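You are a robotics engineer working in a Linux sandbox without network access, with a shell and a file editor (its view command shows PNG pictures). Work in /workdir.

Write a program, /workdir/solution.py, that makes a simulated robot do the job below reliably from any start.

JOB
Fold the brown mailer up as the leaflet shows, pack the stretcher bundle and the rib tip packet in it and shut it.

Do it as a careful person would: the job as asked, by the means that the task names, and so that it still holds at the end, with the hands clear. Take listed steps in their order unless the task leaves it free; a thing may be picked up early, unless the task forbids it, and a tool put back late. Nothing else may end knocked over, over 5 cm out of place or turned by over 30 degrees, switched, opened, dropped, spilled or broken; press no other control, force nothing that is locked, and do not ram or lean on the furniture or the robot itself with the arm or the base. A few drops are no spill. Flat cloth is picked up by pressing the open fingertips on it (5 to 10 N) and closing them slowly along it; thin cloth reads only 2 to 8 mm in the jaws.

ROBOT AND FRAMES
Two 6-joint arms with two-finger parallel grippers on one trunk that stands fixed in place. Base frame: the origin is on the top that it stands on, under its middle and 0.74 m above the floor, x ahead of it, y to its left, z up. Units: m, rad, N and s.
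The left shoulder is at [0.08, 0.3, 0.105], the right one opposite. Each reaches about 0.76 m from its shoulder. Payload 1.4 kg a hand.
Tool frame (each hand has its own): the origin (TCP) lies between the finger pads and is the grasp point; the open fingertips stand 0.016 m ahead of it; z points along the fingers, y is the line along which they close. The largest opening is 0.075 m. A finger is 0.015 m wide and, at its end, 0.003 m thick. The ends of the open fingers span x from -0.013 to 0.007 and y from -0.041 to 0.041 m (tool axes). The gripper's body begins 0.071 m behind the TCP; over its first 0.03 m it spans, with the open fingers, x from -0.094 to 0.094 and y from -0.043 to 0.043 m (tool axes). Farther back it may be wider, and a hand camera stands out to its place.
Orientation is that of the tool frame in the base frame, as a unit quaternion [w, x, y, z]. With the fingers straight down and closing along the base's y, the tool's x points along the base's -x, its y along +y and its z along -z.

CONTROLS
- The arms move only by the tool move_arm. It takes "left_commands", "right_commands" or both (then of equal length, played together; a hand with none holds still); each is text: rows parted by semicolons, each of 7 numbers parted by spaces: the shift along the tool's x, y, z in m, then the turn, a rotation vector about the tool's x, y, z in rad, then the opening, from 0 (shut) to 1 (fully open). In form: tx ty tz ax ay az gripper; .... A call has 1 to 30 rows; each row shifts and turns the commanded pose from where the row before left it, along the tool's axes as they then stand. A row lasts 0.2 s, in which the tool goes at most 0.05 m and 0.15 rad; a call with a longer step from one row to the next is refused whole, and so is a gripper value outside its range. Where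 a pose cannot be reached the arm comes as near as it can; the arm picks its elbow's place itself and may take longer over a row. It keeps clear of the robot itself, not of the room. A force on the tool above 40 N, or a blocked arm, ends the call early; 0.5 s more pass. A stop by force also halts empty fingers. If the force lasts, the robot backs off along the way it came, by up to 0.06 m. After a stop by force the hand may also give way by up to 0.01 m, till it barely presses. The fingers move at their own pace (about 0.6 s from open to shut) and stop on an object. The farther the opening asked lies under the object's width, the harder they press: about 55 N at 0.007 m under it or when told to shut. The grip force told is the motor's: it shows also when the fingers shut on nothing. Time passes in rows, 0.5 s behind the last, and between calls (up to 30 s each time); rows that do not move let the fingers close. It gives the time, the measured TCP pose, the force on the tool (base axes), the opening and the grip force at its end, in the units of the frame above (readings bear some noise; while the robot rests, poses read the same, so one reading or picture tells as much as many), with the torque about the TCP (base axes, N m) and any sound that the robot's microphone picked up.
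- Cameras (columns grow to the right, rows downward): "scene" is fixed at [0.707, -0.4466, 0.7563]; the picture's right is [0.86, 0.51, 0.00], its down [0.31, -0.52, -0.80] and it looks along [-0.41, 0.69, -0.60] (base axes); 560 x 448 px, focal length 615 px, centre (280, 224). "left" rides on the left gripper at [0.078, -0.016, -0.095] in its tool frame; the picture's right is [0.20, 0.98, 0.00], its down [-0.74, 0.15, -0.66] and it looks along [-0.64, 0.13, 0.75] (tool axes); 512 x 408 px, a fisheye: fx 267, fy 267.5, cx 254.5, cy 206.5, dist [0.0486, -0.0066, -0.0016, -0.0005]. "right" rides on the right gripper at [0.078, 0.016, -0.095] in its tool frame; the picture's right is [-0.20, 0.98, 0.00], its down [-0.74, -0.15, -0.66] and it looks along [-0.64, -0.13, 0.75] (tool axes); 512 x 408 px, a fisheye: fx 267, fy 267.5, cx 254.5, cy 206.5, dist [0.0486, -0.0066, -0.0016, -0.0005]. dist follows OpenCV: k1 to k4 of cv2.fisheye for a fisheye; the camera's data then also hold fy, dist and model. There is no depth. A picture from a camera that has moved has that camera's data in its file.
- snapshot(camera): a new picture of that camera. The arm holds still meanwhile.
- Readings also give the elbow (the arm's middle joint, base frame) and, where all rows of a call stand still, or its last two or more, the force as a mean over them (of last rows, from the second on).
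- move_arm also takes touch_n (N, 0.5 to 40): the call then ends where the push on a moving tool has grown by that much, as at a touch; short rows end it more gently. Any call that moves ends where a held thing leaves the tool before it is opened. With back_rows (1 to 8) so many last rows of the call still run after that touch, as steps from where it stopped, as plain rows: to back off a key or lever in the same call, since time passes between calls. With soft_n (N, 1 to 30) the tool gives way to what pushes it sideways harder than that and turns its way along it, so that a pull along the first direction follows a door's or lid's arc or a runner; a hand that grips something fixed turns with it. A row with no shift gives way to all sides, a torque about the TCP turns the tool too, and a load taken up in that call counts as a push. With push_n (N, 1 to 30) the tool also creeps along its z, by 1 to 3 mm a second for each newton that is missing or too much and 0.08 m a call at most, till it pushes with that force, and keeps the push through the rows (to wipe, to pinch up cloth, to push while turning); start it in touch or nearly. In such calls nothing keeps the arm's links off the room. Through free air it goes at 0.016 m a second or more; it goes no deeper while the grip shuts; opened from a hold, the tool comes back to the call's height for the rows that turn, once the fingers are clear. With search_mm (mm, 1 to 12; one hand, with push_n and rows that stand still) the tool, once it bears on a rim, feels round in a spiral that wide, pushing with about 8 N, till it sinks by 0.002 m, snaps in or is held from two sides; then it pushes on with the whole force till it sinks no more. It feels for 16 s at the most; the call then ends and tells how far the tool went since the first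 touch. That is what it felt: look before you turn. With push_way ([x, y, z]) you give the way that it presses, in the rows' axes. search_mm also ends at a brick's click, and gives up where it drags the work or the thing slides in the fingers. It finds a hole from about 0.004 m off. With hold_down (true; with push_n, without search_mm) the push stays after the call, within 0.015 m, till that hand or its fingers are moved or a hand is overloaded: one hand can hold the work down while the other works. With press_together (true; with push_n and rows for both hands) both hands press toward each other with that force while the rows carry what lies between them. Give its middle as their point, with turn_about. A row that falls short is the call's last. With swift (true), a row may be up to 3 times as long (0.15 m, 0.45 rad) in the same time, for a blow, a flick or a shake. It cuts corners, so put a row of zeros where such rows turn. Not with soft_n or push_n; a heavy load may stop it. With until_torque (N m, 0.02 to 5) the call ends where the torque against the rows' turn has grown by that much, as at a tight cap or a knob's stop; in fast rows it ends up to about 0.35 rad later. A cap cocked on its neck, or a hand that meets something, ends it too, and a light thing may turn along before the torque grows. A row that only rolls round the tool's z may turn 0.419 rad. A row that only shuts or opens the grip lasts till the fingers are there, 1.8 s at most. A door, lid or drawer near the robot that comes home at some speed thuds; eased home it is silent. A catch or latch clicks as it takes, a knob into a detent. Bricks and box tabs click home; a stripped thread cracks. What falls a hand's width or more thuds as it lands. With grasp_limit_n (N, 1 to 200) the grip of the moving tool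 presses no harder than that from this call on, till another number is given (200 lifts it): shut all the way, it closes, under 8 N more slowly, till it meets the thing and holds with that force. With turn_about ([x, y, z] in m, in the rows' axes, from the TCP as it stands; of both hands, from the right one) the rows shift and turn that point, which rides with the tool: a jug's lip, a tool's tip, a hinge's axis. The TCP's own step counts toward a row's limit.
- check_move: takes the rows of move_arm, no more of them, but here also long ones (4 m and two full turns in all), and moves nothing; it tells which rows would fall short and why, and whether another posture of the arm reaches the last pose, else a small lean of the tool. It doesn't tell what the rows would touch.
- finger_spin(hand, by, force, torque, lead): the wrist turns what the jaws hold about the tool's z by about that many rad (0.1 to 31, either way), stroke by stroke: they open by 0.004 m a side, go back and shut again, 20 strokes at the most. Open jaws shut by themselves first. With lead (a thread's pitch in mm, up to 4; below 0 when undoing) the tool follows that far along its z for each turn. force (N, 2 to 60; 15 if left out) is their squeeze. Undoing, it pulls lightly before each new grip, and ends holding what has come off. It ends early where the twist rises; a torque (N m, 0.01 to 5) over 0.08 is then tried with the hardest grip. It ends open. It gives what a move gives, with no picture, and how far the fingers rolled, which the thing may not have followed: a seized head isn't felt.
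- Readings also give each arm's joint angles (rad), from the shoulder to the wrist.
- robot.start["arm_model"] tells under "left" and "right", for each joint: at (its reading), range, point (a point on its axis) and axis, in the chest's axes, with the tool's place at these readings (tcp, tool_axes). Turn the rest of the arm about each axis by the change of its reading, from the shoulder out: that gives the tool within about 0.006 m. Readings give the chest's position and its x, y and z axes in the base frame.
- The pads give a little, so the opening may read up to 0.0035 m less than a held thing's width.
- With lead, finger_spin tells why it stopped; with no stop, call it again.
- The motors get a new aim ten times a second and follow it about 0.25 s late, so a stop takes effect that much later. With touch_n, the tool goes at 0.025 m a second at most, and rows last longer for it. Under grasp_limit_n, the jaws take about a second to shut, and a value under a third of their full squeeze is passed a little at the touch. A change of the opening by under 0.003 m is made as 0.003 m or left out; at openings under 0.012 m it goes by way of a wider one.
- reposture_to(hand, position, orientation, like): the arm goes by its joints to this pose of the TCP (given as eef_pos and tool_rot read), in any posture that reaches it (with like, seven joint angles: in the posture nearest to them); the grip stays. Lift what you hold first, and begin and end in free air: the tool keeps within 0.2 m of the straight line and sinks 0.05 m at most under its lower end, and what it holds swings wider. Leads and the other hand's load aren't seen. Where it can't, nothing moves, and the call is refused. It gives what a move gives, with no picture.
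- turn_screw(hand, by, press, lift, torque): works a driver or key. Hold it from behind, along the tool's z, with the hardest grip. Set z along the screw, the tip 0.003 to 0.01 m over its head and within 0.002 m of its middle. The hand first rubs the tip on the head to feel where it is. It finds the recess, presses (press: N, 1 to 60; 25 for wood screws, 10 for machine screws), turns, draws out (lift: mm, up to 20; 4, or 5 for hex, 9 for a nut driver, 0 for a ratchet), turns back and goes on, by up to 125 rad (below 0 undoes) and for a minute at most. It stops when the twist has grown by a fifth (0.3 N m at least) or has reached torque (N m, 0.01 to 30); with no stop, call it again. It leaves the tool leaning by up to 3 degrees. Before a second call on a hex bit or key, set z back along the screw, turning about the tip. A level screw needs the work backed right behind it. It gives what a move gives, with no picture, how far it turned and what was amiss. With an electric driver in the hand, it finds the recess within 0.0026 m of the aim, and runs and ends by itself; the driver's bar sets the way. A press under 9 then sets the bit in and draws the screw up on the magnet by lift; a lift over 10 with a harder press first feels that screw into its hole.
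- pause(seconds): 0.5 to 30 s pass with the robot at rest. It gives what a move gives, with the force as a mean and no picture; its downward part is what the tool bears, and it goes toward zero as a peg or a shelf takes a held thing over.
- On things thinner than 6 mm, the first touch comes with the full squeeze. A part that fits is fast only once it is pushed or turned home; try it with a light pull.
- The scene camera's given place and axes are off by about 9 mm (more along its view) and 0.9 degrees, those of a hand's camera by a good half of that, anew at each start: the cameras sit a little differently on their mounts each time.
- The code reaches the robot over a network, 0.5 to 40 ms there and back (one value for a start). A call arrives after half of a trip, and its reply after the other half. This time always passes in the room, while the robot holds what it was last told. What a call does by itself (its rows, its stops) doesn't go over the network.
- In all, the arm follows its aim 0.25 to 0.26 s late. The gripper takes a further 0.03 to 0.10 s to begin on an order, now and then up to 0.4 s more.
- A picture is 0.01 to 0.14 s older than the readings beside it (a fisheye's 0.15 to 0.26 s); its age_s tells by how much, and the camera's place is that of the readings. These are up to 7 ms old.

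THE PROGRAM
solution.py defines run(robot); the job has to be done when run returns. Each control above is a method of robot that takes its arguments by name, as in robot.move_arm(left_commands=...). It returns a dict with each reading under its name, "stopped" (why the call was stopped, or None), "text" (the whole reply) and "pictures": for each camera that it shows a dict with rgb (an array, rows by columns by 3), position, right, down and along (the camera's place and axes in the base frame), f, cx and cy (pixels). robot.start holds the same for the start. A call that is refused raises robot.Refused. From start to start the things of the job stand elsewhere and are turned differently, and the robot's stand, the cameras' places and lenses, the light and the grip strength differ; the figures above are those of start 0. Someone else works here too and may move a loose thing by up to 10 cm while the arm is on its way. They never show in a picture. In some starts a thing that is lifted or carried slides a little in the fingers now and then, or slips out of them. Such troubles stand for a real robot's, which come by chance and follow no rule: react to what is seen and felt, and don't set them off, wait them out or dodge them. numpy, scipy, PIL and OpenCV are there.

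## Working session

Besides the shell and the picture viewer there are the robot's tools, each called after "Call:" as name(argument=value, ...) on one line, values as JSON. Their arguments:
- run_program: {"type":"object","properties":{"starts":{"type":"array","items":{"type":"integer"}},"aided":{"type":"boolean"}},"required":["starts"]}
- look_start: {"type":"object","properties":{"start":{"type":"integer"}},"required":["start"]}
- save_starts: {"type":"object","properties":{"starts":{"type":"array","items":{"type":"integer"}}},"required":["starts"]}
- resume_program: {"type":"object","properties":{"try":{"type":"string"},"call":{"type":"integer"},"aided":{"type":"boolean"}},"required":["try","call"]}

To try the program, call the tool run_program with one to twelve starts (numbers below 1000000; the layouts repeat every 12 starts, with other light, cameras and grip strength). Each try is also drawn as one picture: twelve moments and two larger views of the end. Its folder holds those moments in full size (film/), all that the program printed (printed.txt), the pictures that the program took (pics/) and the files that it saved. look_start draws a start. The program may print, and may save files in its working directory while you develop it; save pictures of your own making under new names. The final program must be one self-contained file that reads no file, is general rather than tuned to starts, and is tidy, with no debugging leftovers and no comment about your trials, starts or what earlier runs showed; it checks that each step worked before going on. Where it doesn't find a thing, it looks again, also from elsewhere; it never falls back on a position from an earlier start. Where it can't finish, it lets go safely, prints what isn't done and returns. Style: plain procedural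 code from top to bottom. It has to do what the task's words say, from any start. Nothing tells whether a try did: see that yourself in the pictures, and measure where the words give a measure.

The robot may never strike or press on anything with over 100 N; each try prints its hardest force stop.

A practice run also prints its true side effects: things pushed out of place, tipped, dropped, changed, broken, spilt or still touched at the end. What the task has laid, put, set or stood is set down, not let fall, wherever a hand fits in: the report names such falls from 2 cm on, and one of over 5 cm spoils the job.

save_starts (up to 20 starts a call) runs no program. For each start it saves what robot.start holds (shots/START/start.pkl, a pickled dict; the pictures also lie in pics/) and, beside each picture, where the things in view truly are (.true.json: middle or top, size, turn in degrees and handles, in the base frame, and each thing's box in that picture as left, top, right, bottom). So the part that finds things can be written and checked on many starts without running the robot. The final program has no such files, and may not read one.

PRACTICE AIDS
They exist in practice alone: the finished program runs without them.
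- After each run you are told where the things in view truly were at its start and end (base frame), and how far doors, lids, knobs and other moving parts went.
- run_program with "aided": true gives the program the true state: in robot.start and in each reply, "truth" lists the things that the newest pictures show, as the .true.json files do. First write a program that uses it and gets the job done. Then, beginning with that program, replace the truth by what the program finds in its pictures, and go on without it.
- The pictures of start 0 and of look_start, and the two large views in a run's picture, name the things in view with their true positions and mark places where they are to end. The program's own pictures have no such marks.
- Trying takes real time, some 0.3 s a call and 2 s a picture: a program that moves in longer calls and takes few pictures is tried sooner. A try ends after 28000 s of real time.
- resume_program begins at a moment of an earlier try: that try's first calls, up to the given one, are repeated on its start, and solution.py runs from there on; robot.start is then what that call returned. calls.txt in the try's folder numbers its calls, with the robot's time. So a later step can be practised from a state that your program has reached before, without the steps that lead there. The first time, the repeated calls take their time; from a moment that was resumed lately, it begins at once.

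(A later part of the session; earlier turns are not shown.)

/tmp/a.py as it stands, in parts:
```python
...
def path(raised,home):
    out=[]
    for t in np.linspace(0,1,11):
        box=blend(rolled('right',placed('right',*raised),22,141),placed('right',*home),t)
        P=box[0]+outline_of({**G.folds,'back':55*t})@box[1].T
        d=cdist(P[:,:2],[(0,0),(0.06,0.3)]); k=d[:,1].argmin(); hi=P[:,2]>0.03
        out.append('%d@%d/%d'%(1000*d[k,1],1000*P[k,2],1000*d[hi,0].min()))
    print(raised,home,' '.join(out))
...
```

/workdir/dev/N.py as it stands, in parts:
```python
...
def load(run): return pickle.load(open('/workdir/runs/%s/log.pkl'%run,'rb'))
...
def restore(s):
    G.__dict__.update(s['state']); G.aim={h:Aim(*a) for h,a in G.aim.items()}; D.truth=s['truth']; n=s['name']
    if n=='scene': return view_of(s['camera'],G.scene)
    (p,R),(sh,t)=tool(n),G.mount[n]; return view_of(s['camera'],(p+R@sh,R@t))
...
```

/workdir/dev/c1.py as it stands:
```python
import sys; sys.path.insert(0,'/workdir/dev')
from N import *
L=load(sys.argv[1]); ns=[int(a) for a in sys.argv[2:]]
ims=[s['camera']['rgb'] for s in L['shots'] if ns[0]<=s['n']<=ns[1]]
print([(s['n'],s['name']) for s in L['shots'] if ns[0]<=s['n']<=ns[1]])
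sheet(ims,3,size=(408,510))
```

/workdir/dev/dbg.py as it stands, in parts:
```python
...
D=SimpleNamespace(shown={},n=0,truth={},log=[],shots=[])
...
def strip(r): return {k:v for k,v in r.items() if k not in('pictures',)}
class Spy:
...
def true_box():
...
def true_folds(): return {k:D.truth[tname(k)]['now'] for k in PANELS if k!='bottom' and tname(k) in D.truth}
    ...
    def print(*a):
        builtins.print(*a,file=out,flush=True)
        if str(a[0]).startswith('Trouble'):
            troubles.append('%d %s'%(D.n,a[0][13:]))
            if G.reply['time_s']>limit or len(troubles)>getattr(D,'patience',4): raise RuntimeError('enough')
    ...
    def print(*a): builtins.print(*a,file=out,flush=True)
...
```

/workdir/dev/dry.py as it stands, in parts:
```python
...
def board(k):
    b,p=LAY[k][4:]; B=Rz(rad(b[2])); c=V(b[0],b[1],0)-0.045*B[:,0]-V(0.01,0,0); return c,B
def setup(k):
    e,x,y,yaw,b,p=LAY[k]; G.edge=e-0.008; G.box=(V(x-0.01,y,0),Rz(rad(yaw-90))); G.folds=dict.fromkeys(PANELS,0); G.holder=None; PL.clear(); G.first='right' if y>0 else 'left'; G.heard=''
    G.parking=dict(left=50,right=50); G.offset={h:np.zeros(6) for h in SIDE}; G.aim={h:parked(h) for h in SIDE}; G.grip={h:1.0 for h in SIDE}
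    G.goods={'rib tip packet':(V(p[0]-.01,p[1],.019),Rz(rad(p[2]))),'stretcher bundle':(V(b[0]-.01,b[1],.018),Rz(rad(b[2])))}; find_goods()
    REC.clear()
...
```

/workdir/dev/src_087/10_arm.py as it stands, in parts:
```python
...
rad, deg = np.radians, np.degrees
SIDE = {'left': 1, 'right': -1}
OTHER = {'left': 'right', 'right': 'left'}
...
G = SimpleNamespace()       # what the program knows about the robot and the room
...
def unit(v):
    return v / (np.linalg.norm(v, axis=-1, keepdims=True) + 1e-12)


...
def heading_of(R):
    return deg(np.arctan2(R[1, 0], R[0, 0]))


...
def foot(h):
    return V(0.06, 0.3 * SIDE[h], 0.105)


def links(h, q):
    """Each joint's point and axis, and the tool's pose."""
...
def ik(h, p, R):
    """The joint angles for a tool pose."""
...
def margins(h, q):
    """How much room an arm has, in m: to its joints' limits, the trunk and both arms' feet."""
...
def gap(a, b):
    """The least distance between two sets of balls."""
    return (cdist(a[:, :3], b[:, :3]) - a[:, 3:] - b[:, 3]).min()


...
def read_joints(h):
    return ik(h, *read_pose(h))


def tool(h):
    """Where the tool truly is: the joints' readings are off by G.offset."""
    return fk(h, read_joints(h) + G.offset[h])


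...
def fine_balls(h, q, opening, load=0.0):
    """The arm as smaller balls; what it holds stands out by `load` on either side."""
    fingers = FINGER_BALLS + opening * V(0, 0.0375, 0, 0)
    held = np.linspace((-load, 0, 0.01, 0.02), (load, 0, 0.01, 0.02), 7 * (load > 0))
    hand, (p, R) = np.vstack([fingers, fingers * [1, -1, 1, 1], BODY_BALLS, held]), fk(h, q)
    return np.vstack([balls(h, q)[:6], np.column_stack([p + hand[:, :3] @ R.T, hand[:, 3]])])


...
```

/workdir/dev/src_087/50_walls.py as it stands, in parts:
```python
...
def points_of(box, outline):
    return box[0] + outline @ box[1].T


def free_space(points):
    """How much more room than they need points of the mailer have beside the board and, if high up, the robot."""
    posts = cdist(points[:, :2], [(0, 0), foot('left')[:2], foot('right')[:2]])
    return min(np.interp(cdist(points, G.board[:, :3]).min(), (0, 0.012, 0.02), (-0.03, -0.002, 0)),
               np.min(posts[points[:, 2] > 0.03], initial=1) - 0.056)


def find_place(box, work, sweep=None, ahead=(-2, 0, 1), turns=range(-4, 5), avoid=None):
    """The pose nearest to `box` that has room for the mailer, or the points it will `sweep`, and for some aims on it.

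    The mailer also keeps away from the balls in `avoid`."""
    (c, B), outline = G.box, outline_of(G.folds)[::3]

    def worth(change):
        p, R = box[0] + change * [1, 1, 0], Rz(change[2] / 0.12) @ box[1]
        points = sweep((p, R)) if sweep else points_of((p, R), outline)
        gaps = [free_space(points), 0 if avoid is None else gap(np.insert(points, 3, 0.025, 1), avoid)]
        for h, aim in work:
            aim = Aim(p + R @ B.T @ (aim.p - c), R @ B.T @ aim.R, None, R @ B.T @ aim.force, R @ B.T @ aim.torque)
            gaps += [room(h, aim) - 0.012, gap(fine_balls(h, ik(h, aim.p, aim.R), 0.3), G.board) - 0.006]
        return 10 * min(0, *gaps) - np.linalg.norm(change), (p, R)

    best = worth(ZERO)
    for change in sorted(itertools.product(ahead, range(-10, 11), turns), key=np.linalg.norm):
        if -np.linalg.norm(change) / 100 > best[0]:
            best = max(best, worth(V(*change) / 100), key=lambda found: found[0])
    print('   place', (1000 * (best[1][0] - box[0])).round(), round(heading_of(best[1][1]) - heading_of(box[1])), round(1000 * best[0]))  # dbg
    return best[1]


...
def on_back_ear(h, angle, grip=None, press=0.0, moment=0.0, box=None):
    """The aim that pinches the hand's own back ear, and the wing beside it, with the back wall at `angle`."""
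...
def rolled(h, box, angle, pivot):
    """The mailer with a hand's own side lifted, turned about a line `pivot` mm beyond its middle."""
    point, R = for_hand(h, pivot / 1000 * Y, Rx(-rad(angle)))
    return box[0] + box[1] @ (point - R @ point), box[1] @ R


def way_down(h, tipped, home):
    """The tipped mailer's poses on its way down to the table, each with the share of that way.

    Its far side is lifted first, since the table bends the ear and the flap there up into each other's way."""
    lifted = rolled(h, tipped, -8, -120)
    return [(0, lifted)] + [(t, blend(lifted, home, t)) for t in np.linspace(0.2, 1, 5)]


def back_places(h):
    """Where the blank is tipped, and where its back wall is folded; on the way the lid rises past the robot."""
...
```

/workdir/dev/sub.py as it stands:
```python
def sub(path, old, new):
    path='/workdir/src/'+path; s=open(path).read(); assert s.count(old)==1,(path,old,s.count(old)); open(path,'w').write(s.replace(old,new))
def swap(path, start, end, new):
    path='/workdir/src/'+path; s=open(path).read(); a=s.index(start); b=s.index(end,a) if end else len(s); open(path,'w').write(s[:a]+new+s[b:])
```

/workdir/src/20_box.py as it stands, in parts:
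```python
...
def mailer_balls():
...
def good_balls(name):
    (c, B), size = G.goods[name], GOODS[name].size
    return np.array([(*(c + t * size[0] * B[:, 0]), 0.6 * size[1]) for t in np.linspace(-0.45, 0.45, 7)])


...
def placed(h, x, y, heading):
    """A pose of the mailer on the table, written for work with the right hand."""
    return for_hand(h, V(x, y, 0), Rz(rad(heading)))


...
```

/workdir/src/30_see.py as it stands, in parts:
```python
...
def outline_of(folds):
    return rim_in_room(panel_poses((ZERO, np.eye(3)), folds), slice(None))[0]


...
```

```bash
cd /workdir; cat > dev/c9.py <<'E'
import sys; sys.path.insert(0,'/workdir/dev')
from N import *
for run,ns,n0 in (('087_start178',(97,98,99),95),('087_start178',(119,120,125),117),('087_start169',(125,126,131),122)):
  L=load(run); s=[s for s in L['shots'] if s['n']==n0][0]; restore(s)
  for e in L['log']:
    if e['n'] in ns:
        G.reply=e['r']; D.truth=e['truth']; G.box=true_box(); G.folds={**G.folds,**true_folds()}
        h='left'; q=read_joints(h); qc=ik(h,*e['command'][h]); b=fine_balls(h,q+G.offset[h],0); mb=mailer_balls()
        d=cdist(b[:,:3],mb[:,:3]).min(1)-b[:,3]-.0015; d[6:22]=9
        print(run,e['n'],'q',deg(q).round(),'lag',deg(qc-q).round(1),'room',(1000*margins(h,qc)).round().min(),margins(h,qc).argmin(),'F',e['r']['left_contact_force'],e['r']['left_moment'],'body-box',round(1000*d.min()),d.argmin(),'table',round(1000*(b[22:,2]-b[22:,3]).min()),
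          'posts',[round(1000*cdist(mb[mb[:,2]>.03][:,:2],[p]).min()) for p in ((0,0),(.06,-.3),(.06,.3))], 'Fr',e['r']['right_contact_force'])
E
python3 dev/c9.py; python3 dev/c1.py 087_start178 92 130
```

```text
087_start178 97 q [  58.   -7.  165.  -48.   78. -107.] lag [ 0.1  0.3 -0.9  0.3  0.7  0.3] room 47.0 8 F [-1.9, 3.5, 1.3] [0.02, 0.0, -0.12] body-box 16 23 table 61 posts [87, 160, 304] Fr [3.2, -1.1, 0.3]
087_start178 98 q [ 76.  -2. 157. -40. 102. -56.] lag [0.1 1.  0.1 4.5 1.  2.6] room 42.0 12 F [0.2, 2.5, 0.3] [-0.32, -0.43, -0.3] body-box 13 22 table 24 posts [122, 54, 339] Fr [0.6, -0.8, -0.5]
087_start178 99 q [ 77.  -2. 156. -36. 101. -46.] lag [-0.5  3.7 -2.8  8.2  0.8 13.7] room 40.0 12 F [-2.9, 31.0, 7.7] [-3.01, -2.13, -3.5] body-box 12 22 table 5 posts [123, 55, 339] Fr [-2.8, -4.6, 3.4]
087_start178 119 q [ 62. -17. 148. -10.  85. -91.] lag [-0.3  0.8 -0.8  0.4  0.1  0.4] room 82.0 12 F [-0.8, 4.1, -0.4] [-0.07, -0.05, -0.21] body-box 13 22 table 116 posts [101, 80, 324] Fr [2.9, -1.1, 0.6]
087_start178 120 q [ 77.  -2. 154. -34. 102. -40.] lag [ 0.   3.6 -0.5  6.3 -0.2  7.5] room 40.0 12 F [-2.7, 23.6, 10.1] [-2.57, -1.19, -2.49] body-box 13 22 table 5 posts [141, 67, 347] Fr [0.2, -4.4, 4.6]
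087_start178 125 q [ 37.  27. 116.   3.  31.  18.] lag [0.6 4.8 1.8 6.9 6.4 1.3] room 144.0 13 F [-3.4, 5.8, 14.3] [-0.01, -1.12, 0.27] body-box 8 22 table 19 posts [265, 253, 391] Fr [-1.1, 3.4, -1.8]
087_start169 125 q [ 59. -15. 165. -35.  71. -57.] lag [-0.9  0.6  0.2  5.9  0.5  2.2] room 44.0 8 F [-1.5, 1.2, 1.5] [-0.33, -0.3, -0.25] body-box 14 22 table 11 posts [90, 70, 290] Fr [0.6, -1.9, -2.2]
087_start169 126 q [ 52. -14. 163. -31.  61. -51.] lag [-0.3  2.8  0.9  7.4  1.4  2.3] room 51.0 8 F [-7.7, 5.2, 10.2] [0.15, -0.33, 0.26] body-box 15 22 table 0 posts [115, 84, 291] Fr [-1.4, -5.9, 5.7]
087_start169 131 q [ 30.  46.  81.  67.  23. -30.] lag [ 0.3  3.3  1.4 -1.8  8.6 -0.5] room 100.0 9 F [0.1, 0.8, 9.4] [-0.34, -0.16, 0.01] body-box 7 22 table 20 posts [281, 135, 364] Fr [-2.2, 3.0, -2.2]
[(92, 'scene'), (95, 'left'), (108, 'scene'), (110, 'right'), (114, 'scene'), (117, 'left'), (130, 'scene')]
```

View /workdir/pics/m.png

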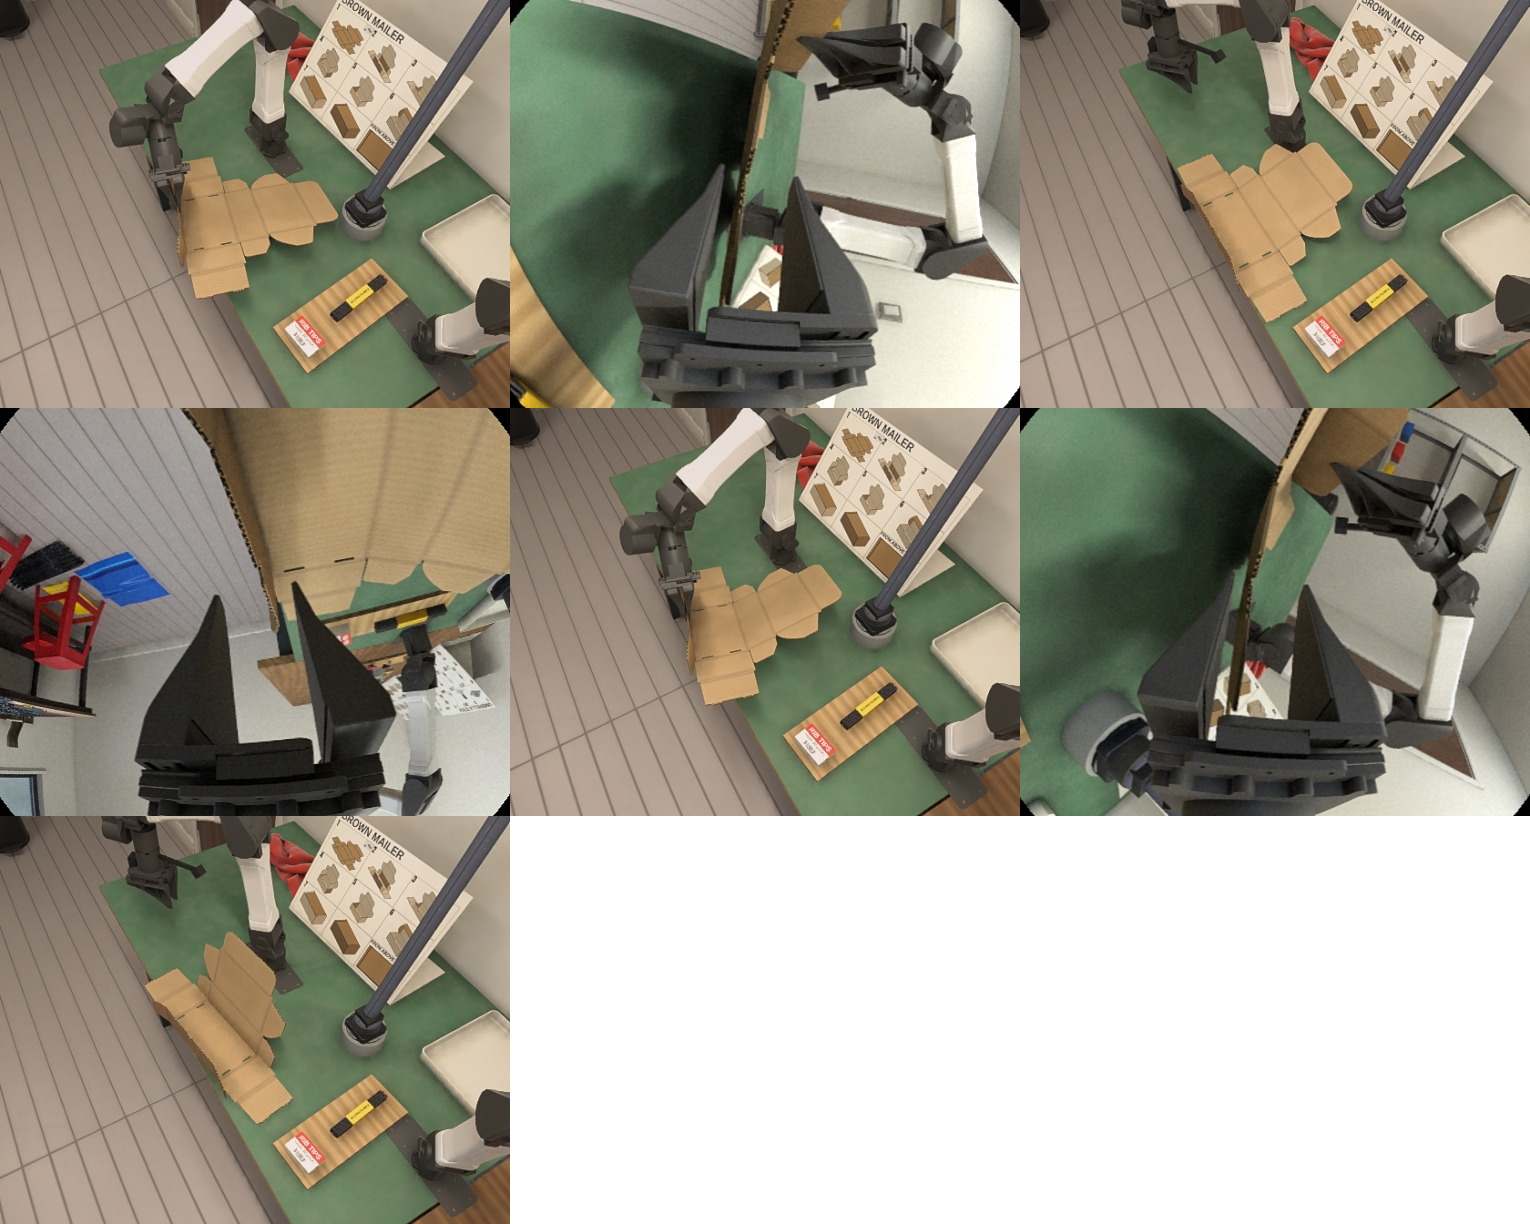

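```bash
cd /workdir; cat > dev/c9.py <<'E'
import sys; sys.path.insert(0,'/workdir/dev')
from N import *
for run,ns,n0 in (('087_start178',(98,99),95),('087_start178',(120,),117),('087_start169',(126,),122)):
  L=load(run); s=[s for s in L['shots'] if s['n']==n0][0]; restore(s)
  for e in L['log']:
    if e['n'] in ns:
        G.reply=e['r']; D.truth=e['truth']; G.box=true_box(); G.folds={**G.folds,**true_folds()}
        h='left'; q=read_joints(h); b=fine_balls(h,q+G.offset[h],0); p,R=tool(h)
        F,M=np.array(e['r']['left_contact_force']),np.array(e['r']['left_moment'])
        r=np.cross(F,M)/(F@F)
        print(run,e['n'],'tcp',(1000*p).round(),'line of force through',(1000*(p+r)).round(),'tool',(1000*R.T@r).round(),'dir',(R.T@unit(F)).round(2),'shift',G.dbg_shift)
        print('  cam',(1000*(p+R@G.mount[h][0])).round(),'x',R[:,0].round(2),'z',R[:,2].round(2),'wrist',(1000*links(h,q+G.offset[h])[0][2:5]).round().tolist())
        print('  board gap',round(1000*gap(b,G.board)),'goods',[round(1000*gap(b,good_balls(n))) for n in G.goods])
for f in sorted(glob.glob('/workdir/runs/087*/log.txt')):
    print(f[-11:-8],[l.split('|')[2].split('err')[1].strip() for l in open(f) if re.match(r'\d+ down box.*\| . tip.*\| . tip',l)],[l.split('|')[1].strip()[:20] for l in open(f) if re.match(r'\d+ down box.*\| . tip.*\| . tip',l)])
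E
python3 dev/c9.py
```

```text
087_start178 98 tcp [216. -43.  56.] line of force through [119. -48. 168.] tool [-123.   30.  -78.] dir [ 0.55  0.06 -0.84] shift [ 0.00745797 -0.00226972  0.        ]
  cam [223.  89.  47.] x [ 0.69  0.55 -0.47] z [ 0.4  -0.83 -0.39] wrist [[63.0, 289.0, 369.0], [102.0, 137.0, 171.0], [120.0, 71.0, 142.0]]
  board gap 19 goods [28, 45]
087_start178 99 tcp [201. -43.  39.] line of force through [111. -76. 136.] tool [-127.    2.  -49.] dir [ 0.36  0.05 -0.93] shift [ 0.00745797 -0.00226972  0.        ]
  cam [201.  89.  28.] x [ 0.58  0.57 -0.58] z [ 0.36 -0.82 -0.45] wrist [[63.0, 286.0, 369.0], [100.0, 132.0, 172.0], [115.0, 68.0, 139.0]]
  board gap 1 goods [29, 36]
087_start178 120 tcp [205. -48.  43.] line of force through [135. -97. 139.] tool [-125.    4.  -30.] dir [ 0.23  0.19 -0.95] shift [ 0.00745797 -0.00226972  0.        ]
  cam [195.  83.  28.] x [ 0.49  0.59 -0.64] z [ 0.39 -0.81 -0.44] wrist [[64.0, 286.0, 369.0], [104.0, 125.0, 178.0], [119.0, 61.0, 145.0]]
  board gap 4 goods [33, 41]
087_start169 126 tcp [224.   8.  45.] line of force through [248.  27.  54.] tool [ 15.  22. -18.] dir [-0.7  -0.1  -0.71] shift [-0.00582833 -0.00196362  0.        ]
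  cam [249. 127.  25.] x [ 0.58  0.4  -0.71] z [ 0.1  -0.9  -0.42] wrist [[35.0, 333.0, 362.0], [143.0, 192.0, 182.0], [182.0, 140.0, 146.0]]
  board gap -1 goods [6, 73]
168 ['[-5  2  6] 2deg w2.1'] ['bw=53 Rbe=2 Rlw=2']
169 ['[-5  0  5] 2deg w2.1'] ['fw=90 bw=51 Llw=2']
170 ['[-5  2  4] 2deg w2.2'] ['fw=88 bw=54 Rlw=2']
171 ['[-5  3  3] 2deg w2.0'] ['bw=54 Rlw=2']
172 ['[-5  2  4] 2deg w2.0'] ['fw=88 bw=53 Rlw=2']
173 ['[-1  3  3] 2deg w2.3'] ['fw=93 bw=49 Rbe=4 Rl']
174 ['[-5  4  6] 2deg w2.2'] ['bw=52 Rlw=2']
175 ['[-3  2  6] 2deg w2.2'] ['bw=53']
176 ['[0 1 8] 2deg w2.1'] ['fw=88 bw=54 Rbe=2 Rl']
177 ['[-7  2  5] 2deg w2.1'] ['bw=52 Rbe=2 Rlw=2']
178 ['[-9  9 -3] 12deg w2.7', '[-3  7  3] 5deg w2.4'] ['bw=42 Lbe=4 Llw=8', 'bw=48 l=-2 Llw=6']
179 ['[-4  1  3] 0deg w2.2'] ['bw=53 Rlw=2']
```

```bash
cd /workdir; cat > dev/c9.py <<'E'
from dry import *
import N
for k in (0,1,2,5,10):
    setup(k); h=G.first; G.folds.update({'front':88}); G.box=placed(h,min(.28,G.edge-.04),.14,0); PL.clear(); D.tag='the back'
    raised,home=back_places(h)
    out=[]
    for t,box in way_down(h,rolled(h,raised,22,141),home):
        P=points_of(box,outline_of({**G.folds,'back':55*t})); d=cdist(P[:,:2],[foot(OTHER[h])[:2]])[:,0]; d[P[:,2]<.03]=9
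        out.append('%d@z%d'%(1000*d.min(),1000*P[d.argmin(),2]))
    a=on_back_ear(h,55,box=home)
    print(k,'raised',(1000*raised[0][:2]).round(),round(heading_of(raised[1])),'home',(1000*home[0][:2]).round(),round(heading_of(home[1])),out,'handboard',round(1000*gap(fine_balls(h,ik(h,a.p,a.R),.3),G.board)),'free',round(1000*cdist(points_of(home,outline_of({**G.folds,'back':55})),G.board[:,:3]).min()),PL[-2:])
E
cd dev; python3 c9.py; python3 - <<'E'
from sub import *
sub('50_walls.py','''    posts = cdist(points[:, :2], [(0, 0), foot('left')[:2], foot('right')[:2]])
    return min(np.interp(cdist(points, G.board[:, :3]).min(), (0, 0.012, 0.02), (-0.03, -0.002, 0)),
               np.min(posts[points[:, 2] > 0.03], initial=1) - 0.056)
''','''    posts = cdist(points[:, :2], [(0, 0), foot('left')[:2], foot('right')[:2]]).min(1)
    return min(np.interp(cdist(points, G.board[:, :3]).min(), (0, 0.012, 0.02), (-0.03, -0.002, 0)),
               np.min(posts - np.interp(points[:, 2], (0.029, 0.03, 0.05, 0.08), (0, 0.056, 0.056, 0.076))))
''')
E
python3 c9.py
```

```text
0 raised [315. 135.] 12 home [290. 125.] 8 ['61@z35', '55@z54', '55@z73', '61@z91', '73@z106', '90@z117'] handboard 487 free 141 ['back 0,0,0:-5', 'back 0,0,0:-5']
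1 raised [ 315. -135.] -12 home [ 282. -125.] -13 ['61@z35', '57@z54', '57@z74', '62@z91', '72@z106', '85@z117'] handboard 6 free 53 ['back 10,0,-5:-14', 'back 10,0,-5:-14']
2 raised [315. 135.] 12 home [290. 125.] 8 ['61@z35', '55@z54', '55@z73', '61@z91', '73@z106', '90@z117'] handboard 420 free 90 ['back 0,0,0:-5', 'back 0,0,0:-5']
5 raised [325. 135.] 17 home [275. 125.] 8 ['78@z35', '67@z54', '61@z73', '60@z90', '66@z106', '78@z117'] handboard 458 free 167 ['back 10,0,5:-14', 'back 10,0,5:-14']
10 raised [ 335. -125.] -12 home [ 290. -165.] 2 ['80@z35', '62@z54', '55@z74', '61@z94', '59@z159', '71@z180'] handboard 3 free 49 ['back 20,10,0:-22', 'back 0,-40,10:-45']
0 raised [345. 115.] 17 home [290. 125.] 8 ['105@z35', '90@z54', '80@z73', '77@z90', '80@z106', '90@z117'] handboard 487 free 141 ['back 30,-20,5:-37', 'back 30,-20,5:-37']
1 raised [ 345. -125.] -17 home [ 282. -125.] -13 ['96@z35', '85@z54', '78@z73', '76@z91', '78@z106', '85@z117'] handboard 6 free 53 ['back 30,10,-5:-33', 'back 10,0,-5:-14']
2 raised [345. 115.] 17 home [290. 125.] 8 ['105@z35', '90@z54', '80@z73', '77@z90', '80@z106', '90@z117'] handboard 420 free 90 ['back 30,-20,5:-37', 'back 30,-20,5:-37']
5 raised [355. 125.] 17 home [275. 125.] 13 ['102@z35', '88@z54', '80@z73', '76@z91', '76@z106', '81@z117'] handboard 467 free 158 ['back 40,-10,5:-42', 'back 0,0,5:-10']
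10 raised [ 355. -105.] -17 home [ 320. -155.] 6 ['119@z35', '94@z53', '83@z73', '82@z134', '79@z161', '99@z183'] handboard 4 free 44 ['back 40,30,-5:-59', 'back 30,-30,14:-52']
```

```bash
cd /workdir/dev; python3 - <<'E'
from sub import *
sub('50_walls.py',"(0.029, 0.03, 0.05, 0.08), (0, 0.056, 0.056, 0.076)","(0.029, 0.03, 0.12, 0.15), (0, 0.056, 0.056, 0.085)")
E
python3 c9.py; python3 dry.py 12 0 1 5 10
```

```text
0 raised [335. 135.] 12 home [290. 125.] 8 ['73@z35', '65@z54', '63@z73', '67@z93', '76@z108', '90@z117'] handboard 487 free 141 ['back 20,0,0:-21', 'back 0,0,0:-1']
1 raised [ 335. -145.] -2 home [ 282. -125.] -13 ['67@z49', '59@z56', '56@z76', '61@z94', '71@z107', '85@z117'] handboard 6 free 53 ['back 20,-10,10:-30', 'back 10,0,-5:-14']
2 raised [335. 135.] 12 home [290. 125.] 8 ['73@z35', '65@z54', '63@z73', '67@z93', '76@z108', '90@z117'] handboard 420 free 90 ['back 20,0,0:-21', 'back 0,0,0:-1']
5 raised [345. 145.] 2 home [275. 125.] 8 ['69@z49', '66@z57', '60@z75', '60@z93', '67@z108', '78@z117'] handboard 458 free 167 ['back 30,10,-10:-37', 'back 30,10,-10:-37']
10 raised [ 345. -125.] -12 home [ 290. -175.] -13 ['87@z35', '71@z54', '60@z75', '55@z93', '58@z108', '66@z120'] handboard 5 free 61 ['back 30,10,0:-32', 'back 0,-50,-5:-51']
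layout 0 edge 0.405  
   places: ['back wall 20,0,0:-21', 'back wall 0,0,0:-1', 'back wall 20,0,0:-21', 'back wall 0,0,0:-1']
layout 1 edge 0.305 
   the right flap: room -1(r:lift_flap)
   the right wing: room 11(r:swing) 
   places: ['front wall 0,-20,0:-20', 'front wall 0,-20,0:-21', 'back wall 10,0,-5:-14', 'back wall 20,-10,10:-30', 'back wall 10,0,-5:-14', 'back wall 20,-10,10:-30', 'back wall 10,0,-5:-14', 'left ears 10,-20,-10:-32', 'left flap 10,-50,-14:-68', 'right ears 0,-60,-5:-62', 'right flap 0,-60,-5:-62', 'first good 10,-100,10:-116', 'second good 0,-30,5:-32', 'tuck flap 10,-20,-5:-33', 'right wing 10,-20,-5:-33', 'left wing 10,-20,-5:-31']
layout 5 edge 0.308  
   places: ['back wall 30,10,-10:-37', 'back wall 30,10,-10:-37', 'right flap 10,50,14:-59']
layout 10 edge 0.355  
   places: ['back wall 0,-50,-5:-51', 'back wall 30,10,0:-32', 'back wall 0,-50,-5:-51', 'back wall 30,10,0:-32', 'back wall 0,-50,-5:-51', 'left ears 10,-40,-10:-46', 'left flap 10,-40,-10:-46', 'right ears 0,-40,-5:-41', 'right flap 0,-40,-5:-41', 'first good 0,-30,19:-50', 'second good 10,-10,-19:-42', 'tuck flap 0,-10,0:-10', 'right wing 0,-10,-5:-14', 'left wing 0,-20,0:-20']
```

```bash
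cd /workdir/dev; python3 - <<'E'
from sub import *
swap('50_walls.py',"    posts = cdist(points[:, :2], [(0, 0), foot('left')[:2], foot('right')[:2]]).min(1)","def find_place",'''    posts = cdist(points[:, :2], [(0, 0), foot('left')[:2], foot('right')[:2]])
    posts[:, 1:] -= np.clip(points[:, 2:] - 0.12, 0, 0.03)         # above its shoulder, an arm leans out
    return min(np.interp(cdist(points, G.board[:, :3]).min(), (0, 0.012, 0.02), (-0.03, -0.002, 0)),
               np.min(posts[points[:, 2] > 0.03], initial=1) - 0.056)


''')
E
python3 c9.py; python3 dry.py 12 0 1 5 10
```

```text
0 raised [315. 135.] 12 home [290. 125.] 8 ['61@z35', '55@z54', '55@z73', '61@z91', '73@z106', '90@z117'] handboard 487 free 141 ['back 0,0,0:-5', 'back 0,0,0:-5']
1 raised [ 315. -135.] -12 home [ 282. -125.] -13 ['61@z35', '57@z54', '57@z74', '62@z91', '72@z106', '85@z117'] handboard 6 free 53 ['back 10,0,-5:-14', 'back 10,0,-5:-14']
2 raised [315. 135.] 12 home [290. 125.] 8 ['61@z35', '55@z54', '55@z73', '61@z91', '73@z106', '90@z117'] handboard 420 free 90 ['back 0,0,0:-5', 'back 0,0,0:-5']
5 raised [325. 135.] 17 home [275. 125.] 8 ['78@z35', '67@z54', '61@z73', '60@z90', '66@z106', '78@z117'] handboard 458 free 167 ['back 10,0,5:-14', 'back 10,0,5:-14']
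10 raised [ 345. -125.] -12 home [ 290. -175.] -13 ['87@z35', '71@z54', '60@z75', '55@z93', '58@z108', '66@z120'] handboard 5 free 61 ['back 30,10,0:-32', 'back 0,-50,-5:-51']
layout 0 edge 0.405  
   places: ['back wall 0,0,0:-5', 'back wall 0,0,0:-5', 'back wall 0,0,0:-5', 'back wall 0,0,0:-5']
layout 1 edge 0.305 
   the right flap: room -1(r:lift_flap)
   the right wing: room 11(r:swing) 
   places: ['front wall 0,-20,0:-20', 'front wall 0,-20,0:-21', 'back wall 10,0,-5:-14', 'back wall 10,0,-5:-14', 'back wall 10,0,-5:-14', 'left ears 10,-20,-10:-32', 'left flap 10,-20,-10:-32', 'right ears 0,-60,-5:-62', 'right flap 0,-60,-5:-62', 'first good 10,-100,10:-116', 'second good 0,-30,5:-32', 'tuck flap 10,-20,-5:-33', 'right wing 10,-20,-5:-33', 'left wing 10,-20,-5:-31']
layout 5 edge 0.308  
   places: ['back wall 10,0,5:-14', 'back wall 10,0,5:-14', 'right flap 10,0,0:-10']
layout 10 edge 0.355  
   places: ['back wall 0,-50,-5:-51', 'back wall 30,10,0:-32', 'back wall 0,-50,-5:-51', 'back wall 30,10,0:-32', 'back wall 0,-50,-5:-51', 'left ears 10,-40,-10:-46', 'left flap 10,-40,-10:-46', 'right ears 0,-40,-5:-41', 'right flap 0,-40,-5:-41', 'first good 0,-30,19:-50', 'second good 10,-10,-19:-42', 'tuck flap 0,-10,0:-10', 'right wing 0,-10,-5:-14', 'left wing 0,-20,0:-20']
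```

```bash
cd /workdir; cat > dev/c9.py <<'E'
import sys; sys.path.insert(0,'/workdir/dev')
from N import *
n=0
for f in sorted(glob.glob('/workdir/runs/0[78]*/log.pkl')):
    run=f.split('/')[-2]
    try: L=pickle.load(open(f,'rb'))
    except Exception as e: continue
    last=None; n+=1
    for s in sorted(L['log'],key=lambda s:s['n']):
        t=s['truth'].get('brown mailer')
        if not t: continue
        c=np.array(t['centre']); r=s['r']; z=min(r[h+'_eef_pos'][2] for h in SIDE)
        if last is not None and np.linalg.norm(c-last[0])>0.012 and z>0.055 and last[1]>0.055 and c[2]<0.004 and last[0][2]<0.004 and s['n']<70:
            print(run,s['n'],s['name'],(1000*last[0]).round(),(1000*c).round(),t['yaw'],last[2],'hands',[(1000*np.array(r[h+'_eef_pos'])).round().tolist() for h in SIDE])
        last=c,z,t['yaw']
print(n)
E
python3 dev/c9.py; head -5 runs/087_start171/log.txt; sed -n 40,64p runs/087_start171/calls.txt | tr '\n' ';'; sed -n '/== 7/,/== 10/p' runs/087_start171/log.txt | cut -c1-150;  sed -n '/== 8/,/== 9/p' runs/087_start175/log.txt | cut -c1-150; sed -n '/== 9/,/== 10/p' runs/087_start178/log.txt | cut -c1-150 | head
```

```text
72
   est err mm [-7.9  0.1  0. ] deg [0.  0.  1.1]
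edge 0.348 right {'left': 50, 'right': 50} [[-1.1, -0.2, 1.1, 0.8, -1.1, -0.4], [0.7, 0.7, 0.7, -0.4, 0.3, -2.0]]
62 == start done t=125 box 194,228,0 th -8 |
   place [0. 0. 0.] 0 0
drag 0.144 39.4
40 97.8 s snapshot;41 102.6 s move_arm;42 103.6 s pause;43 103.6 s snapshot;44 108.5 s move_arm;45 109.5 s pause;46 109.5 s snapshot;47 114.2 s move_arm;48 114.2 s snapshot;49 115.0 s snapshot;50 116.1 s move_arm;51 116.1 s snapshot;52 116.3 s snapshot;53 117.4 s move_arm;54 118.3 s move_arm;55 118.4 s snapshot;56 118.5 s snapshot;57 119.6 s move_arm;58 122.2 s move_arm;59 122.2 s snapshot;60 122.5 s snapshot;61 125.1 s move_arm;62 125.2 s snapshot;63 131.3 s move_arm;64 136.1 s move_arm;269 == 7 the left side wall done t=634 box 245,-40,0 th -3 |fw=89? bw=89? Lfe=90? Lbe=90? Low=90? Lwt=80? Liw=99? Rfe=90 Rbe=90 Row=90 Rwt=82 Riw=97
   place [0. 0. 0.] 0 0
   271 L 213/288 m0.02 moved 2 err [6 1 0] 0.9  dq [-0.   0.2  0.1 -0.5 -0.1 -0.2]
272 before pinch box 245,-40,0 th -3 | | l tip [57 42 40] err [ 2 -1  8] 1deg w37.2
   275 S 191/228 m0.01 moved 9 err [6 0 0] 1.8 
   279 S 261/322 m0.02 moved 1 err [ 6 -1  0] 1.4 
rib tip packet left (20, 0) -1 [-9.5  5.1 -0.5]
283 down box 260,-7,0 th -16 | | l tip [-219  627   12] err [ 4  0 10] 1deg w75.2
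   289 L 136/163 m0.10 moved 3 err [ 3 -2  0] 1.2  dq [-0.1 -0.3 -0.2  0.1  0.2  0.5]
291 laid box 260,-7,0 th -16 | | l tip [-20  18  13] err [3 1 6] 1deg w43.6
   298 S 271/331 m0.05 moved 3 err [ 5 -1  0] 0.8 
reach [0.044 0.055 0.022] [-0.021  0.02   0.012]
298 == 8 the rib tip packet done t=700 box 258,-5,0 th -14 |fw=89? bw=89? Lfe=90? Lbe=90 Low=90 Lwt=81 Liw=99 Rfe=90? Rbe=90 Row=90 Rwt=82 Riw=97
   place [0. 0. 0.] 0 0
stretcher bundle left (12, 0) -1 [-8.3 -0.5 -0. ]
302 down box 258,-5,0 th -14 | | l tip [-255  494   11] err [0 1 9] 1deg w51.6
  ! 305 stopped stopped in row 5 (left hand): the held thing left the tool; the commanded pose is now the measured one
   310 S 276/328 m0.05 moved 0 err [ 6 -1  0] 0.9 
reach [0.282 0.563 0.021] [-0.246  0.491  0.012]
stretcher bundle left (12, 0) -1 [-7.3 -0.1 -0. ]
314 down box 258,-5,0 th -14 | | l tip [-251  488   10] err [-1  2  8] 1deg w52.0
   319 L 87/112 m0.10 moved 1 err [ 5 -1  0] 0.2  dq [-0.1 -0.2 -0.1  0.3  0.3  0.5]
321 laid box 258,-5,0 th -14 | | l tip [24  0  9] err [1 2 6] 0deg w21.6
   327 S 272/325 m0.09 moved 2 err [ 6 -1  0] 0.7 
reach [0.034 0.073 0.021] [0.023 0.001 0.012]
327 == 9 the stretcher bundle done t=744 box 259,-5,0 th -14 |fw=89? bw=89? Lfe=90? Lbe=90 Low=90 Lwt=81 Liw=99 Rfe=90 Rbe=90 Row=90 Rwt=82 Riw=97
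   place [0. 0. 0.] 0 0
   329 L 181/218 m0.10 moved 2 err [ 4 -1  0] 0.7  dq [-0.1 -0.1 -0.1 -0.3 -0.4 -0. ]
330 before pinch box 259,-5,0 th -14 | | l tip [-51  64 116] err [3 2 0] 0deg w33.6
332 lid held box 260,-5,0 th -14 |Llw=2 | l tip [-52  65 114] err [ 1  3 -2] 1deg w2.0
   334 R 152/196 m0.01 moved 3 err [4 1 0] 0.8  dq [-0.  -0.1 -0.   0.1  0.1  0.2]
336 tuck box 266,-3,0 th -11 |l=3 lt=29 | r tip [-50 -36 202] err [-7 -2  5] 1deg w65.6
337 follow [0. 0. 0.] box 266,-3,0 th -11 |bw=90 lt=53 | r tip [-45 -34 188] err [-7  1  7] 2deg w69.6
   tuck angle 70 r 47
338 follow [ 1.7  0.6 -2.5] box 266,-3,0 th -11 |lt=89 | r tip [-42 -32 169] err [2 3 4] 1deg w69.6
   tuck angle 93 r 46
339 follow [ 1.4  0.6 -3.3] box 266,-3,0 th -11 |lt=104 | r tip [-46 -32 162] err [2 3 3] 1deg w69.6
   tuck angle 102 r 44
340 follow [ 1.   0.4 -3.5] box 262,-4,0 th -13 |lt=116 | r tip [-44 -36 151] err [ 6 -1 -3] 1deg w70.0
   tuck angle 114 r 51
   346 S 321/345 m0.10 moved 4 err [ 6 -1  0] 0.9 lt-3
346 == 10 the tuck flap done t=783 box 261,-4,0 th -13 |fw=89? bw=90? lt=58? Lfe=90? Lbe=90? Low=90 Lwt=81 Liw=98 Rfe=90 Rbe=90 Row=90 Rwt=82 Riw=97
290 == 8 the rib tip packet done t=666 box 264,-4,0 th -16 |fw=89? bw=89? lt=-18? Lfe=90? Lbe=90 Low=90 Lwt=80 Liw=99 Rfe=90 Rbe=90 Row=90 Rwt=81 Riw=
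   place [0. 0. 0.] 0 0
stretcher bundle left (12, 0) -1 [-6.   7.1 -0. ]
296 down box 264,-4,0 th -16 | | l tip [-307  448   10] err [1 2 8] 1deg w51.7
  ! 299 stopped stopped in row 5 (left hand): the held thing left the tool; the commanded pose is now the measured one
   304 S 306/369 m0.07 moved 0 err [4 0 0] 0.7 lt+18
reach [0.376 0.471 0.021] [-0.304  0.439  0.012]
stretcher bundle left (12, 0) -1 [-6.6  7.5 -0. ]
308 down box 264,-4,0 th -16 | | l tip [-302  442   10] err [0 1 8] 0deg w51.8
   315 L 60/65 m0.14 moved 1 err [ 3 -1  0] 0.9 lt+18 dq [-0.  -0.2 -0.2 -0.1 -0.1 -0.1]
317 laid box 264,-4,0 th -16 | | l tip [22 -1  7] err [-1  2  4] 0deg w21.6
   323 S 307/371 m0.10 moved 3 err [4 0 0] 0.1 lt+18
reach [0.035 0.073 0.021] [0.021 0.001 0.012]
323 == 9 the stretcher bundle done t=732 box 266,-4,0 th -16 |fw=89? bw=89? lt=-18? Lfe=90? Lbe=90 Low=90 Lwt=80 Liw=99 Rfe=90 Rbe=90 Row=90 Rwt=81 Ri
284 == 9 the stretcher bundle done t=716 box 273,-39,0 th 29 |fw=89? bw=89? Lfe=90? Lbe=90? Low=90? Lwt=81? Liw=98? Rfe=90 Rbe=90 Row=90 Rwt=83 Riw=96
   place [  0. -10.   0.] -5 -15
   287 R 205/265 m0.04 moved 3 err [0 2 0] -0.0  dq [-0.1 -0.3 -0.2  0.2 -0.1  0.4]
288 before pinch box 273,-39,0 th 29 | | r tip [ 57 -44  39] err [ 2 -1  7] 1deg w37.5
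   291 S 266/307 m0.08 moved 14 err [0 0 0] -0.6 
   295 S 365/397 m0.09 moved 1 err [1 0 0] 0.1 
   297 R 133/155 m0.10 moved 5 err [-3  2  0] 0.0  dq [-0.2 -0.1 -0.2 -0.6 -0.4 -0.1]
298 before pinch box 281,-12,0 th 10 | | r tip [-52 -63 118] err [ 2 -1  2] 0deg w33.3
300 lid held box 278,-13,0 th 9 | | r tip [-52 -64 115] err [ 2 -2 -1] 1deg w2.1
   302 L 140/182 m0.02 moved 3 err [-1  0  0] 0.6  dq [-0.1 -0.1 -0.   0.4  0.6  0. ]
```

```bash
cd /workdir; sed -n '/== 7/,/== 8/p' runs/087_start175/log.txt | cut -c1-170; python3 - <<'E'
import sys; sys.path.insert(0,'/workdir/dev')
from N import *
for k in range(168,180):
    L=load('087_start%d'%k); out=[]; last=(0,0)
    T=open('runs/087_start%d/log.txt'%k).read(); m=re.search(r'(\d+) == 9',T); n9=int(m[1]) if m else 999
    for e in L['log']:
        D.truth=e['truth']; F=true_folds(); cur=(round(F.get('lid',0)),round(F.get('tuck',0)))
        if e['n']<=n9 and (abs(cur[0]-last[0])>3 or abs(cur[1]-last[1])>3): out.append((e['n'],cur)); last=cur
    print(k,out)
E
```

```text
260 == 7 the left side wall done t=605 box 251,-38,0 th -6 |fw=89? bw=89? lt=-18? Lfe=90? Lbe=90? Low=90? Lwt=80? Liw=99? Rfe=90 Rbe=90 Row=90 Rwt=81 Riw=98
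   place [0. 0. 0.] 0 0
   263 L 174/250 m0.01 moved 2 err [2 0 0] 0.0 lt+18 dq [-0.1  0.2  0.1 -0.4 -0.3  0. ]
264 before pinch box 251,-38,0 th -6 | | l tip [57 42 38] err [ 2 -1  6] 1deg w37.3
   267 S 217/271 m0.04 moved 5 err [3 0 0] 0.5 lt+18
   271 S 310/373 m0.04 moved 1 err [4 0 0] 0.3 lt+18
rib tip packet left (20, 0) -1 [-3.1  6.1 -0.5]
275 down box 265,-5,0 th -16 |bw=89? | l tip [-170  487   10] err [2 0 7] 1deg w75.1
   281 L 81/108 m0.10 moved 3 err [1 2 0] 0.7 lt+18 dq [-0.  -0.2 -0.2  0.2  0.1  0.5]
283 laid box 265,-5,0 th -16 | | l tip [-19  18  12] err [3 2 4] 1deg w43.7
   290 S 308/365 m0.07 moved 2 err [4 0 0] 0.7 lt+18
reach [0.043 0.055 0.022] [-0.02   0.019  0.012]
290 == 8 the rib tip packet done t=666 box 264,-4,0 th -16 |fw=89? bw=89? lt=-18? Lfe=90? Lbe=90 Low=90 Lwt=80 Liw=99 Rfe=90 Rbe=90 Row=90 Rwt=81 Riw=98
168 [(198, (-10, -1)), (199, (-6, -1)), (204, (-2, -1))]
169 [(238, (-10, -1)), (240, (-6, -1)), (246, (-1, -1))]
170 [(212, (-10, 0)), (213, (-6, 0)), (219, (-2, 0))]
171 [(253, (-10, 0)), (260, (-6, 0)), (267, (-2, 0))]
172 [(223, (-10, 0)), (224, (-6, 0)), (230, (-1, 0))]
173 [(234, (-10, -1)), (235, (-6, -1)), (241, (-1, -1))]
174 [(212, (-10, 0)), (213, (-6, 0)), (221, (-1, 0))]
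175 [(118, (0, -18)), (244, (-8, -18)), (251, (-4, -18))]
176 [(227, (-8, 0)), (235, (-2, 0))]
177 [(253, (-10, -1)), (254, (-6, -1)), (260, (-1, -1))]
178 [(100, (5, 0)), (106, (1, 1)), (230, (-11, -1)), (236, (-7, -1)), (237, (-1, -1))]
179 [(217, (-10, -1)), (218, (-6, -1)), (224, (-1, -1))]
```

```bash
cd /workdir; sed -n '/== 0/,/== 1 /p' runs/087_start175/log.txt | cut -c1-190; python3 - <<'E'
import sys; sys.path.insert(0,'/workdir/dev')
from N import *
L=load('087_start175')
for e in L['log']:
    if 108<=e['n']<=122:
        D.truth=e['truth']; F=true_folds(); t=e['truth']['brown mailer tuck flap']
        print(e['n'],{k:round(F[k]) for k in('back','lid','tuck')},{k:v for k,v in t.items() if k not in('axis','box')} if e['n'] in (117,118) else t.get('n'))
E
```

```text
102 == 0 the front wall done t=262 box 277,138,0 th -1 |fw=88 Lfe=-12 Rfe=-12?
   104 L 151/161 m0.01 moved 1 err [-1  2  0] 0.7  dq [-0.   0.   0.   0.  -0.1  0.6]
105 before pinch box 277,138,0 th -1 | | l tip [56 -4 35] err [1 0 4] 1deg w38.0
   place [0. 0. 0.] 0 0
   place [0. 0. 0.] 0 -5
   place [0. 0. 0.] 0 -5
   place [0. 0. 0.] 0 -5
   place [0. 0. 0.] 0 -5
107 raised box 311,147,51 th 10 pitch 1 roll -22 |fw=90 Lbe=6 Low=13 Lwt=5 Liw=4 | l tip [87 32 86] err [-1  2 -4] 2deg w2.3
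   108 S 272/312 m0.01 moved 2 err [0 2 3] 1.7 
   111 R 366/405 m0.01 moved 1 err [-1  3  2] 0.9  dq [-0.  -0.1 -0.  -0.2  0.  -0.4]
112 before pinch box 314,150,50 th 9 pitch 1 roll -22 | | r tip [ -94 -110   -3] err [-3 -2 -5] 1deg w37.1
115 down box 290,132,0 th 7 |bw=53 | r tip [-107 -106  -63] err [-3  2  6] 2deg w2.2 | l tip [ 30 -11 -24] err [0 6 7] 1deg w2.3
120 fold box 291,131,9 th 8 pitch 7 roll 2 |fw=88 bw=144 lt=-18 Rbe=-14 Rlw=-8 | r tip [ -16 -104   31] err [ 6  4 12] 4deg w2.2
   125 S 264/352 m0.03 moved 7 err [0 3 0] 1.3 lt+18
125 == 1 the back wall done t=334 box 289,129,0 th 7 |fw=88 bw=75 lt=-18 Lfe=-13 Lbe=-3 Rfe=-12?
109 {'back': 0, 'lid': 0, 'tuck': 0} 102
110 {'back': 0, 'lid': 0, 'tuck': 0} 102
112 {'back': 0, 'lid': 0, 'tuck': 0} 102
113 {'back': 0, 'lid': 1, 'tuck': 0} 102
114 {'back': 43, 'lid': 0, 'tuck': 0} 102
115 {'back': 53, 'lid': 0, 'tuck': 0} 102
116 {'back': 53, 'lid': 0, 'tuck': 0} 102
117 {'back': 53, 'lid': 0, 'tuck': 0} {'name': 'brown mailer tuck flap', 'centre': [0.04, 0.145, 0.002], 'handles': [[0.02, 0.145, 0.002]], 'moves': 'turns', 'pivot': [0.068, 0.144, 0.002], 'now': 0.1, 'shut_open': [90.0, 0.0], 'n': 102}
118 {'back': 53, 'lid': 0, 'tuck': -18} {'name': 'brown mailer tuck flap', 'centre': [0.127, 0.11, 0.152], 'handles': [[0.111, 0.108, 0.163]], 'moves': 'turns', 'pivot': [0.15, 0.113, 0.136], 'now': -18.5, 'shut_open': [90.0, 0.0], 'n': 118}
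119 {'back': 128, 'lid': 0, 'tuck': -18} 119
120 {'back': 144, 'lid': 0, 'tuck': -18} 120
121 {'back': 87, 'lid': 0, 'tuck': -18} 121
122 {'back': 79, 'lid': 0, 'tuck': -18} 122
```

```bash
cd /workdir/dev; python3 - <<'E'
from sub import *
sub('50_walls.py',"np.clip(points[:, 2:] - 0.12, 0, 0.03)         #","np.clip(points[:, 2:] - 0.115, 0.009, 0.03)    #")
E
cat > c11.py <<'E'
from dry import *
import N
for k in (0,1,2,5,10):
    setup(k); h=G.first; G.folds.update({'front':88}); G.box=placed(h,min(.28,G.edge-.04),.14,0); PL.clear(); D.tag='the back'
    raised,home=back_places(h)
    out=[]
    for t,box in way_down(h,rolled(h,raised,22,141),home):
        P=points_of(box,outline_of({**G.folds,'back':55*t})); d=cdist(P[:,:2],[foot(OTHER[h])[:2]])[:,0]; d[P[:,2]<.03]=9
        out.append('%d@z%d'%(1000*d.min(),1000*P[d.argmin(),2]))
    a=on_back_ear(h,55,box=home)
    print(k,'raised',(1000*raised[0][:2]).round(),round(heading_of(raised[1])),'home',(1000*home[0][:2]).round(),round(heading_of(home[1])),out,'handboard',round(1000*gap(fine_balls(h,ik(h,a.p,a.R),.3),G.board)),PL[-2:])
E
python3 c11.py; python3 dry.py 12 0 1 5 10
```

```text
0 raised [315. 135.] 22 home [290. 125.] 8 ['90@z35', '79@z52', '69@z72', '66@z90', '73@z105', '90@z117'] handboard 487 ['back 0,0,10:-20', 'back 0,0,10:-20']
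1 raised [ 315. -135.] -17 home [ 282. -125.] -13 ['75@z35', '68@z54', '65@z73', '66@z91', '73@z106', '85@z117'] handboard 6 ['back 0,0,-5:-13', 'back 10,0,-5:-14']
2 raised [315. 135.] 22 home [290. 125.] 8 ['90@z35', '79@z52', '69@z72', '66@z90', '73@z105', '90@z117'] handboard 420 ['back 0,0,10:-20', 'back 0,0,10:-20']
5 raised [325. 125.] 22 home [275. 125.] 8 ['103@z35', '88@z53', '75@z72', '68@z90', '68@z105', '78@z117'] handboard 458 ['back 10,-10,10:-24', 'back 10,-10,10:-24']
10 raised [ 345. -115.] -2 home [ 300. -175.] -13 ['88@z35', '75@z56', '67@z76', '65@z94', '68@z109', '76@z120'] handboard 6 ['back 30,20,10:-41', 'back 10,-50,-5:-52']
layout 0 edge 0.405  
   places: ['back wall 0,0,10:-20', 'back wall 0,0,10:-20']
layout 1 edge 0.305 
   the back wall: room 12(l:swing)
   the right flap: room -1(r:lift_flap)
   the right wing: room 11(r:swing) 
   places: ['front wall 0,-20,0:-20', 'front wall 0,-20,0:-21', 'back wall 10,0,-5:-14', 'back wall 0,0,-5:-13', 'back wall 10,0,-5:-14', 'back wall 0,0,-5:-13', 'back wall 10,0,-5:-14', 'left ears 10,-20,-10:-32', 'left flap 10,-20,-10:-32', 'right ears 0,-60,-5:-62', 'right flap 0,-60,-5:-62', 'first good 10,-100,10:-116', 'second good 0,-30,5:-32', 'tuck flap 10,-20,-5:-33', 'right wing 10,-20,-5:-33', 'left wing 10,-20,-5:-31']
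layout 5 edge 0.308  
   places: ['back wall 10,-10,10:-24', 'back wall 10,-10,10:-24', 'right flap 10,0,0:-10']
layout 10 edge 0.355  
   places: ['back wall 0,-50,-5:-51', 'back wall 40,30,10:-59', 'back wall 10,-50,-5:-52', 'back wall 30,20,10:-41', 'back wall 10,-50,-5:-52', 'left ears 10,-40,-10:-46', 'left flap 10,-40,-10:-46', 'right ears 0,-40,-5:-41', 'right flap 0,-40,-5:-41', 'first good 0,-30,19:-50', 'second good 10,-10,-19:-42', 'tuck flap 0,-10,0:-10', 'right wing 0,-10,-5:-14', 'left wing 0,-20,0:-20']
```

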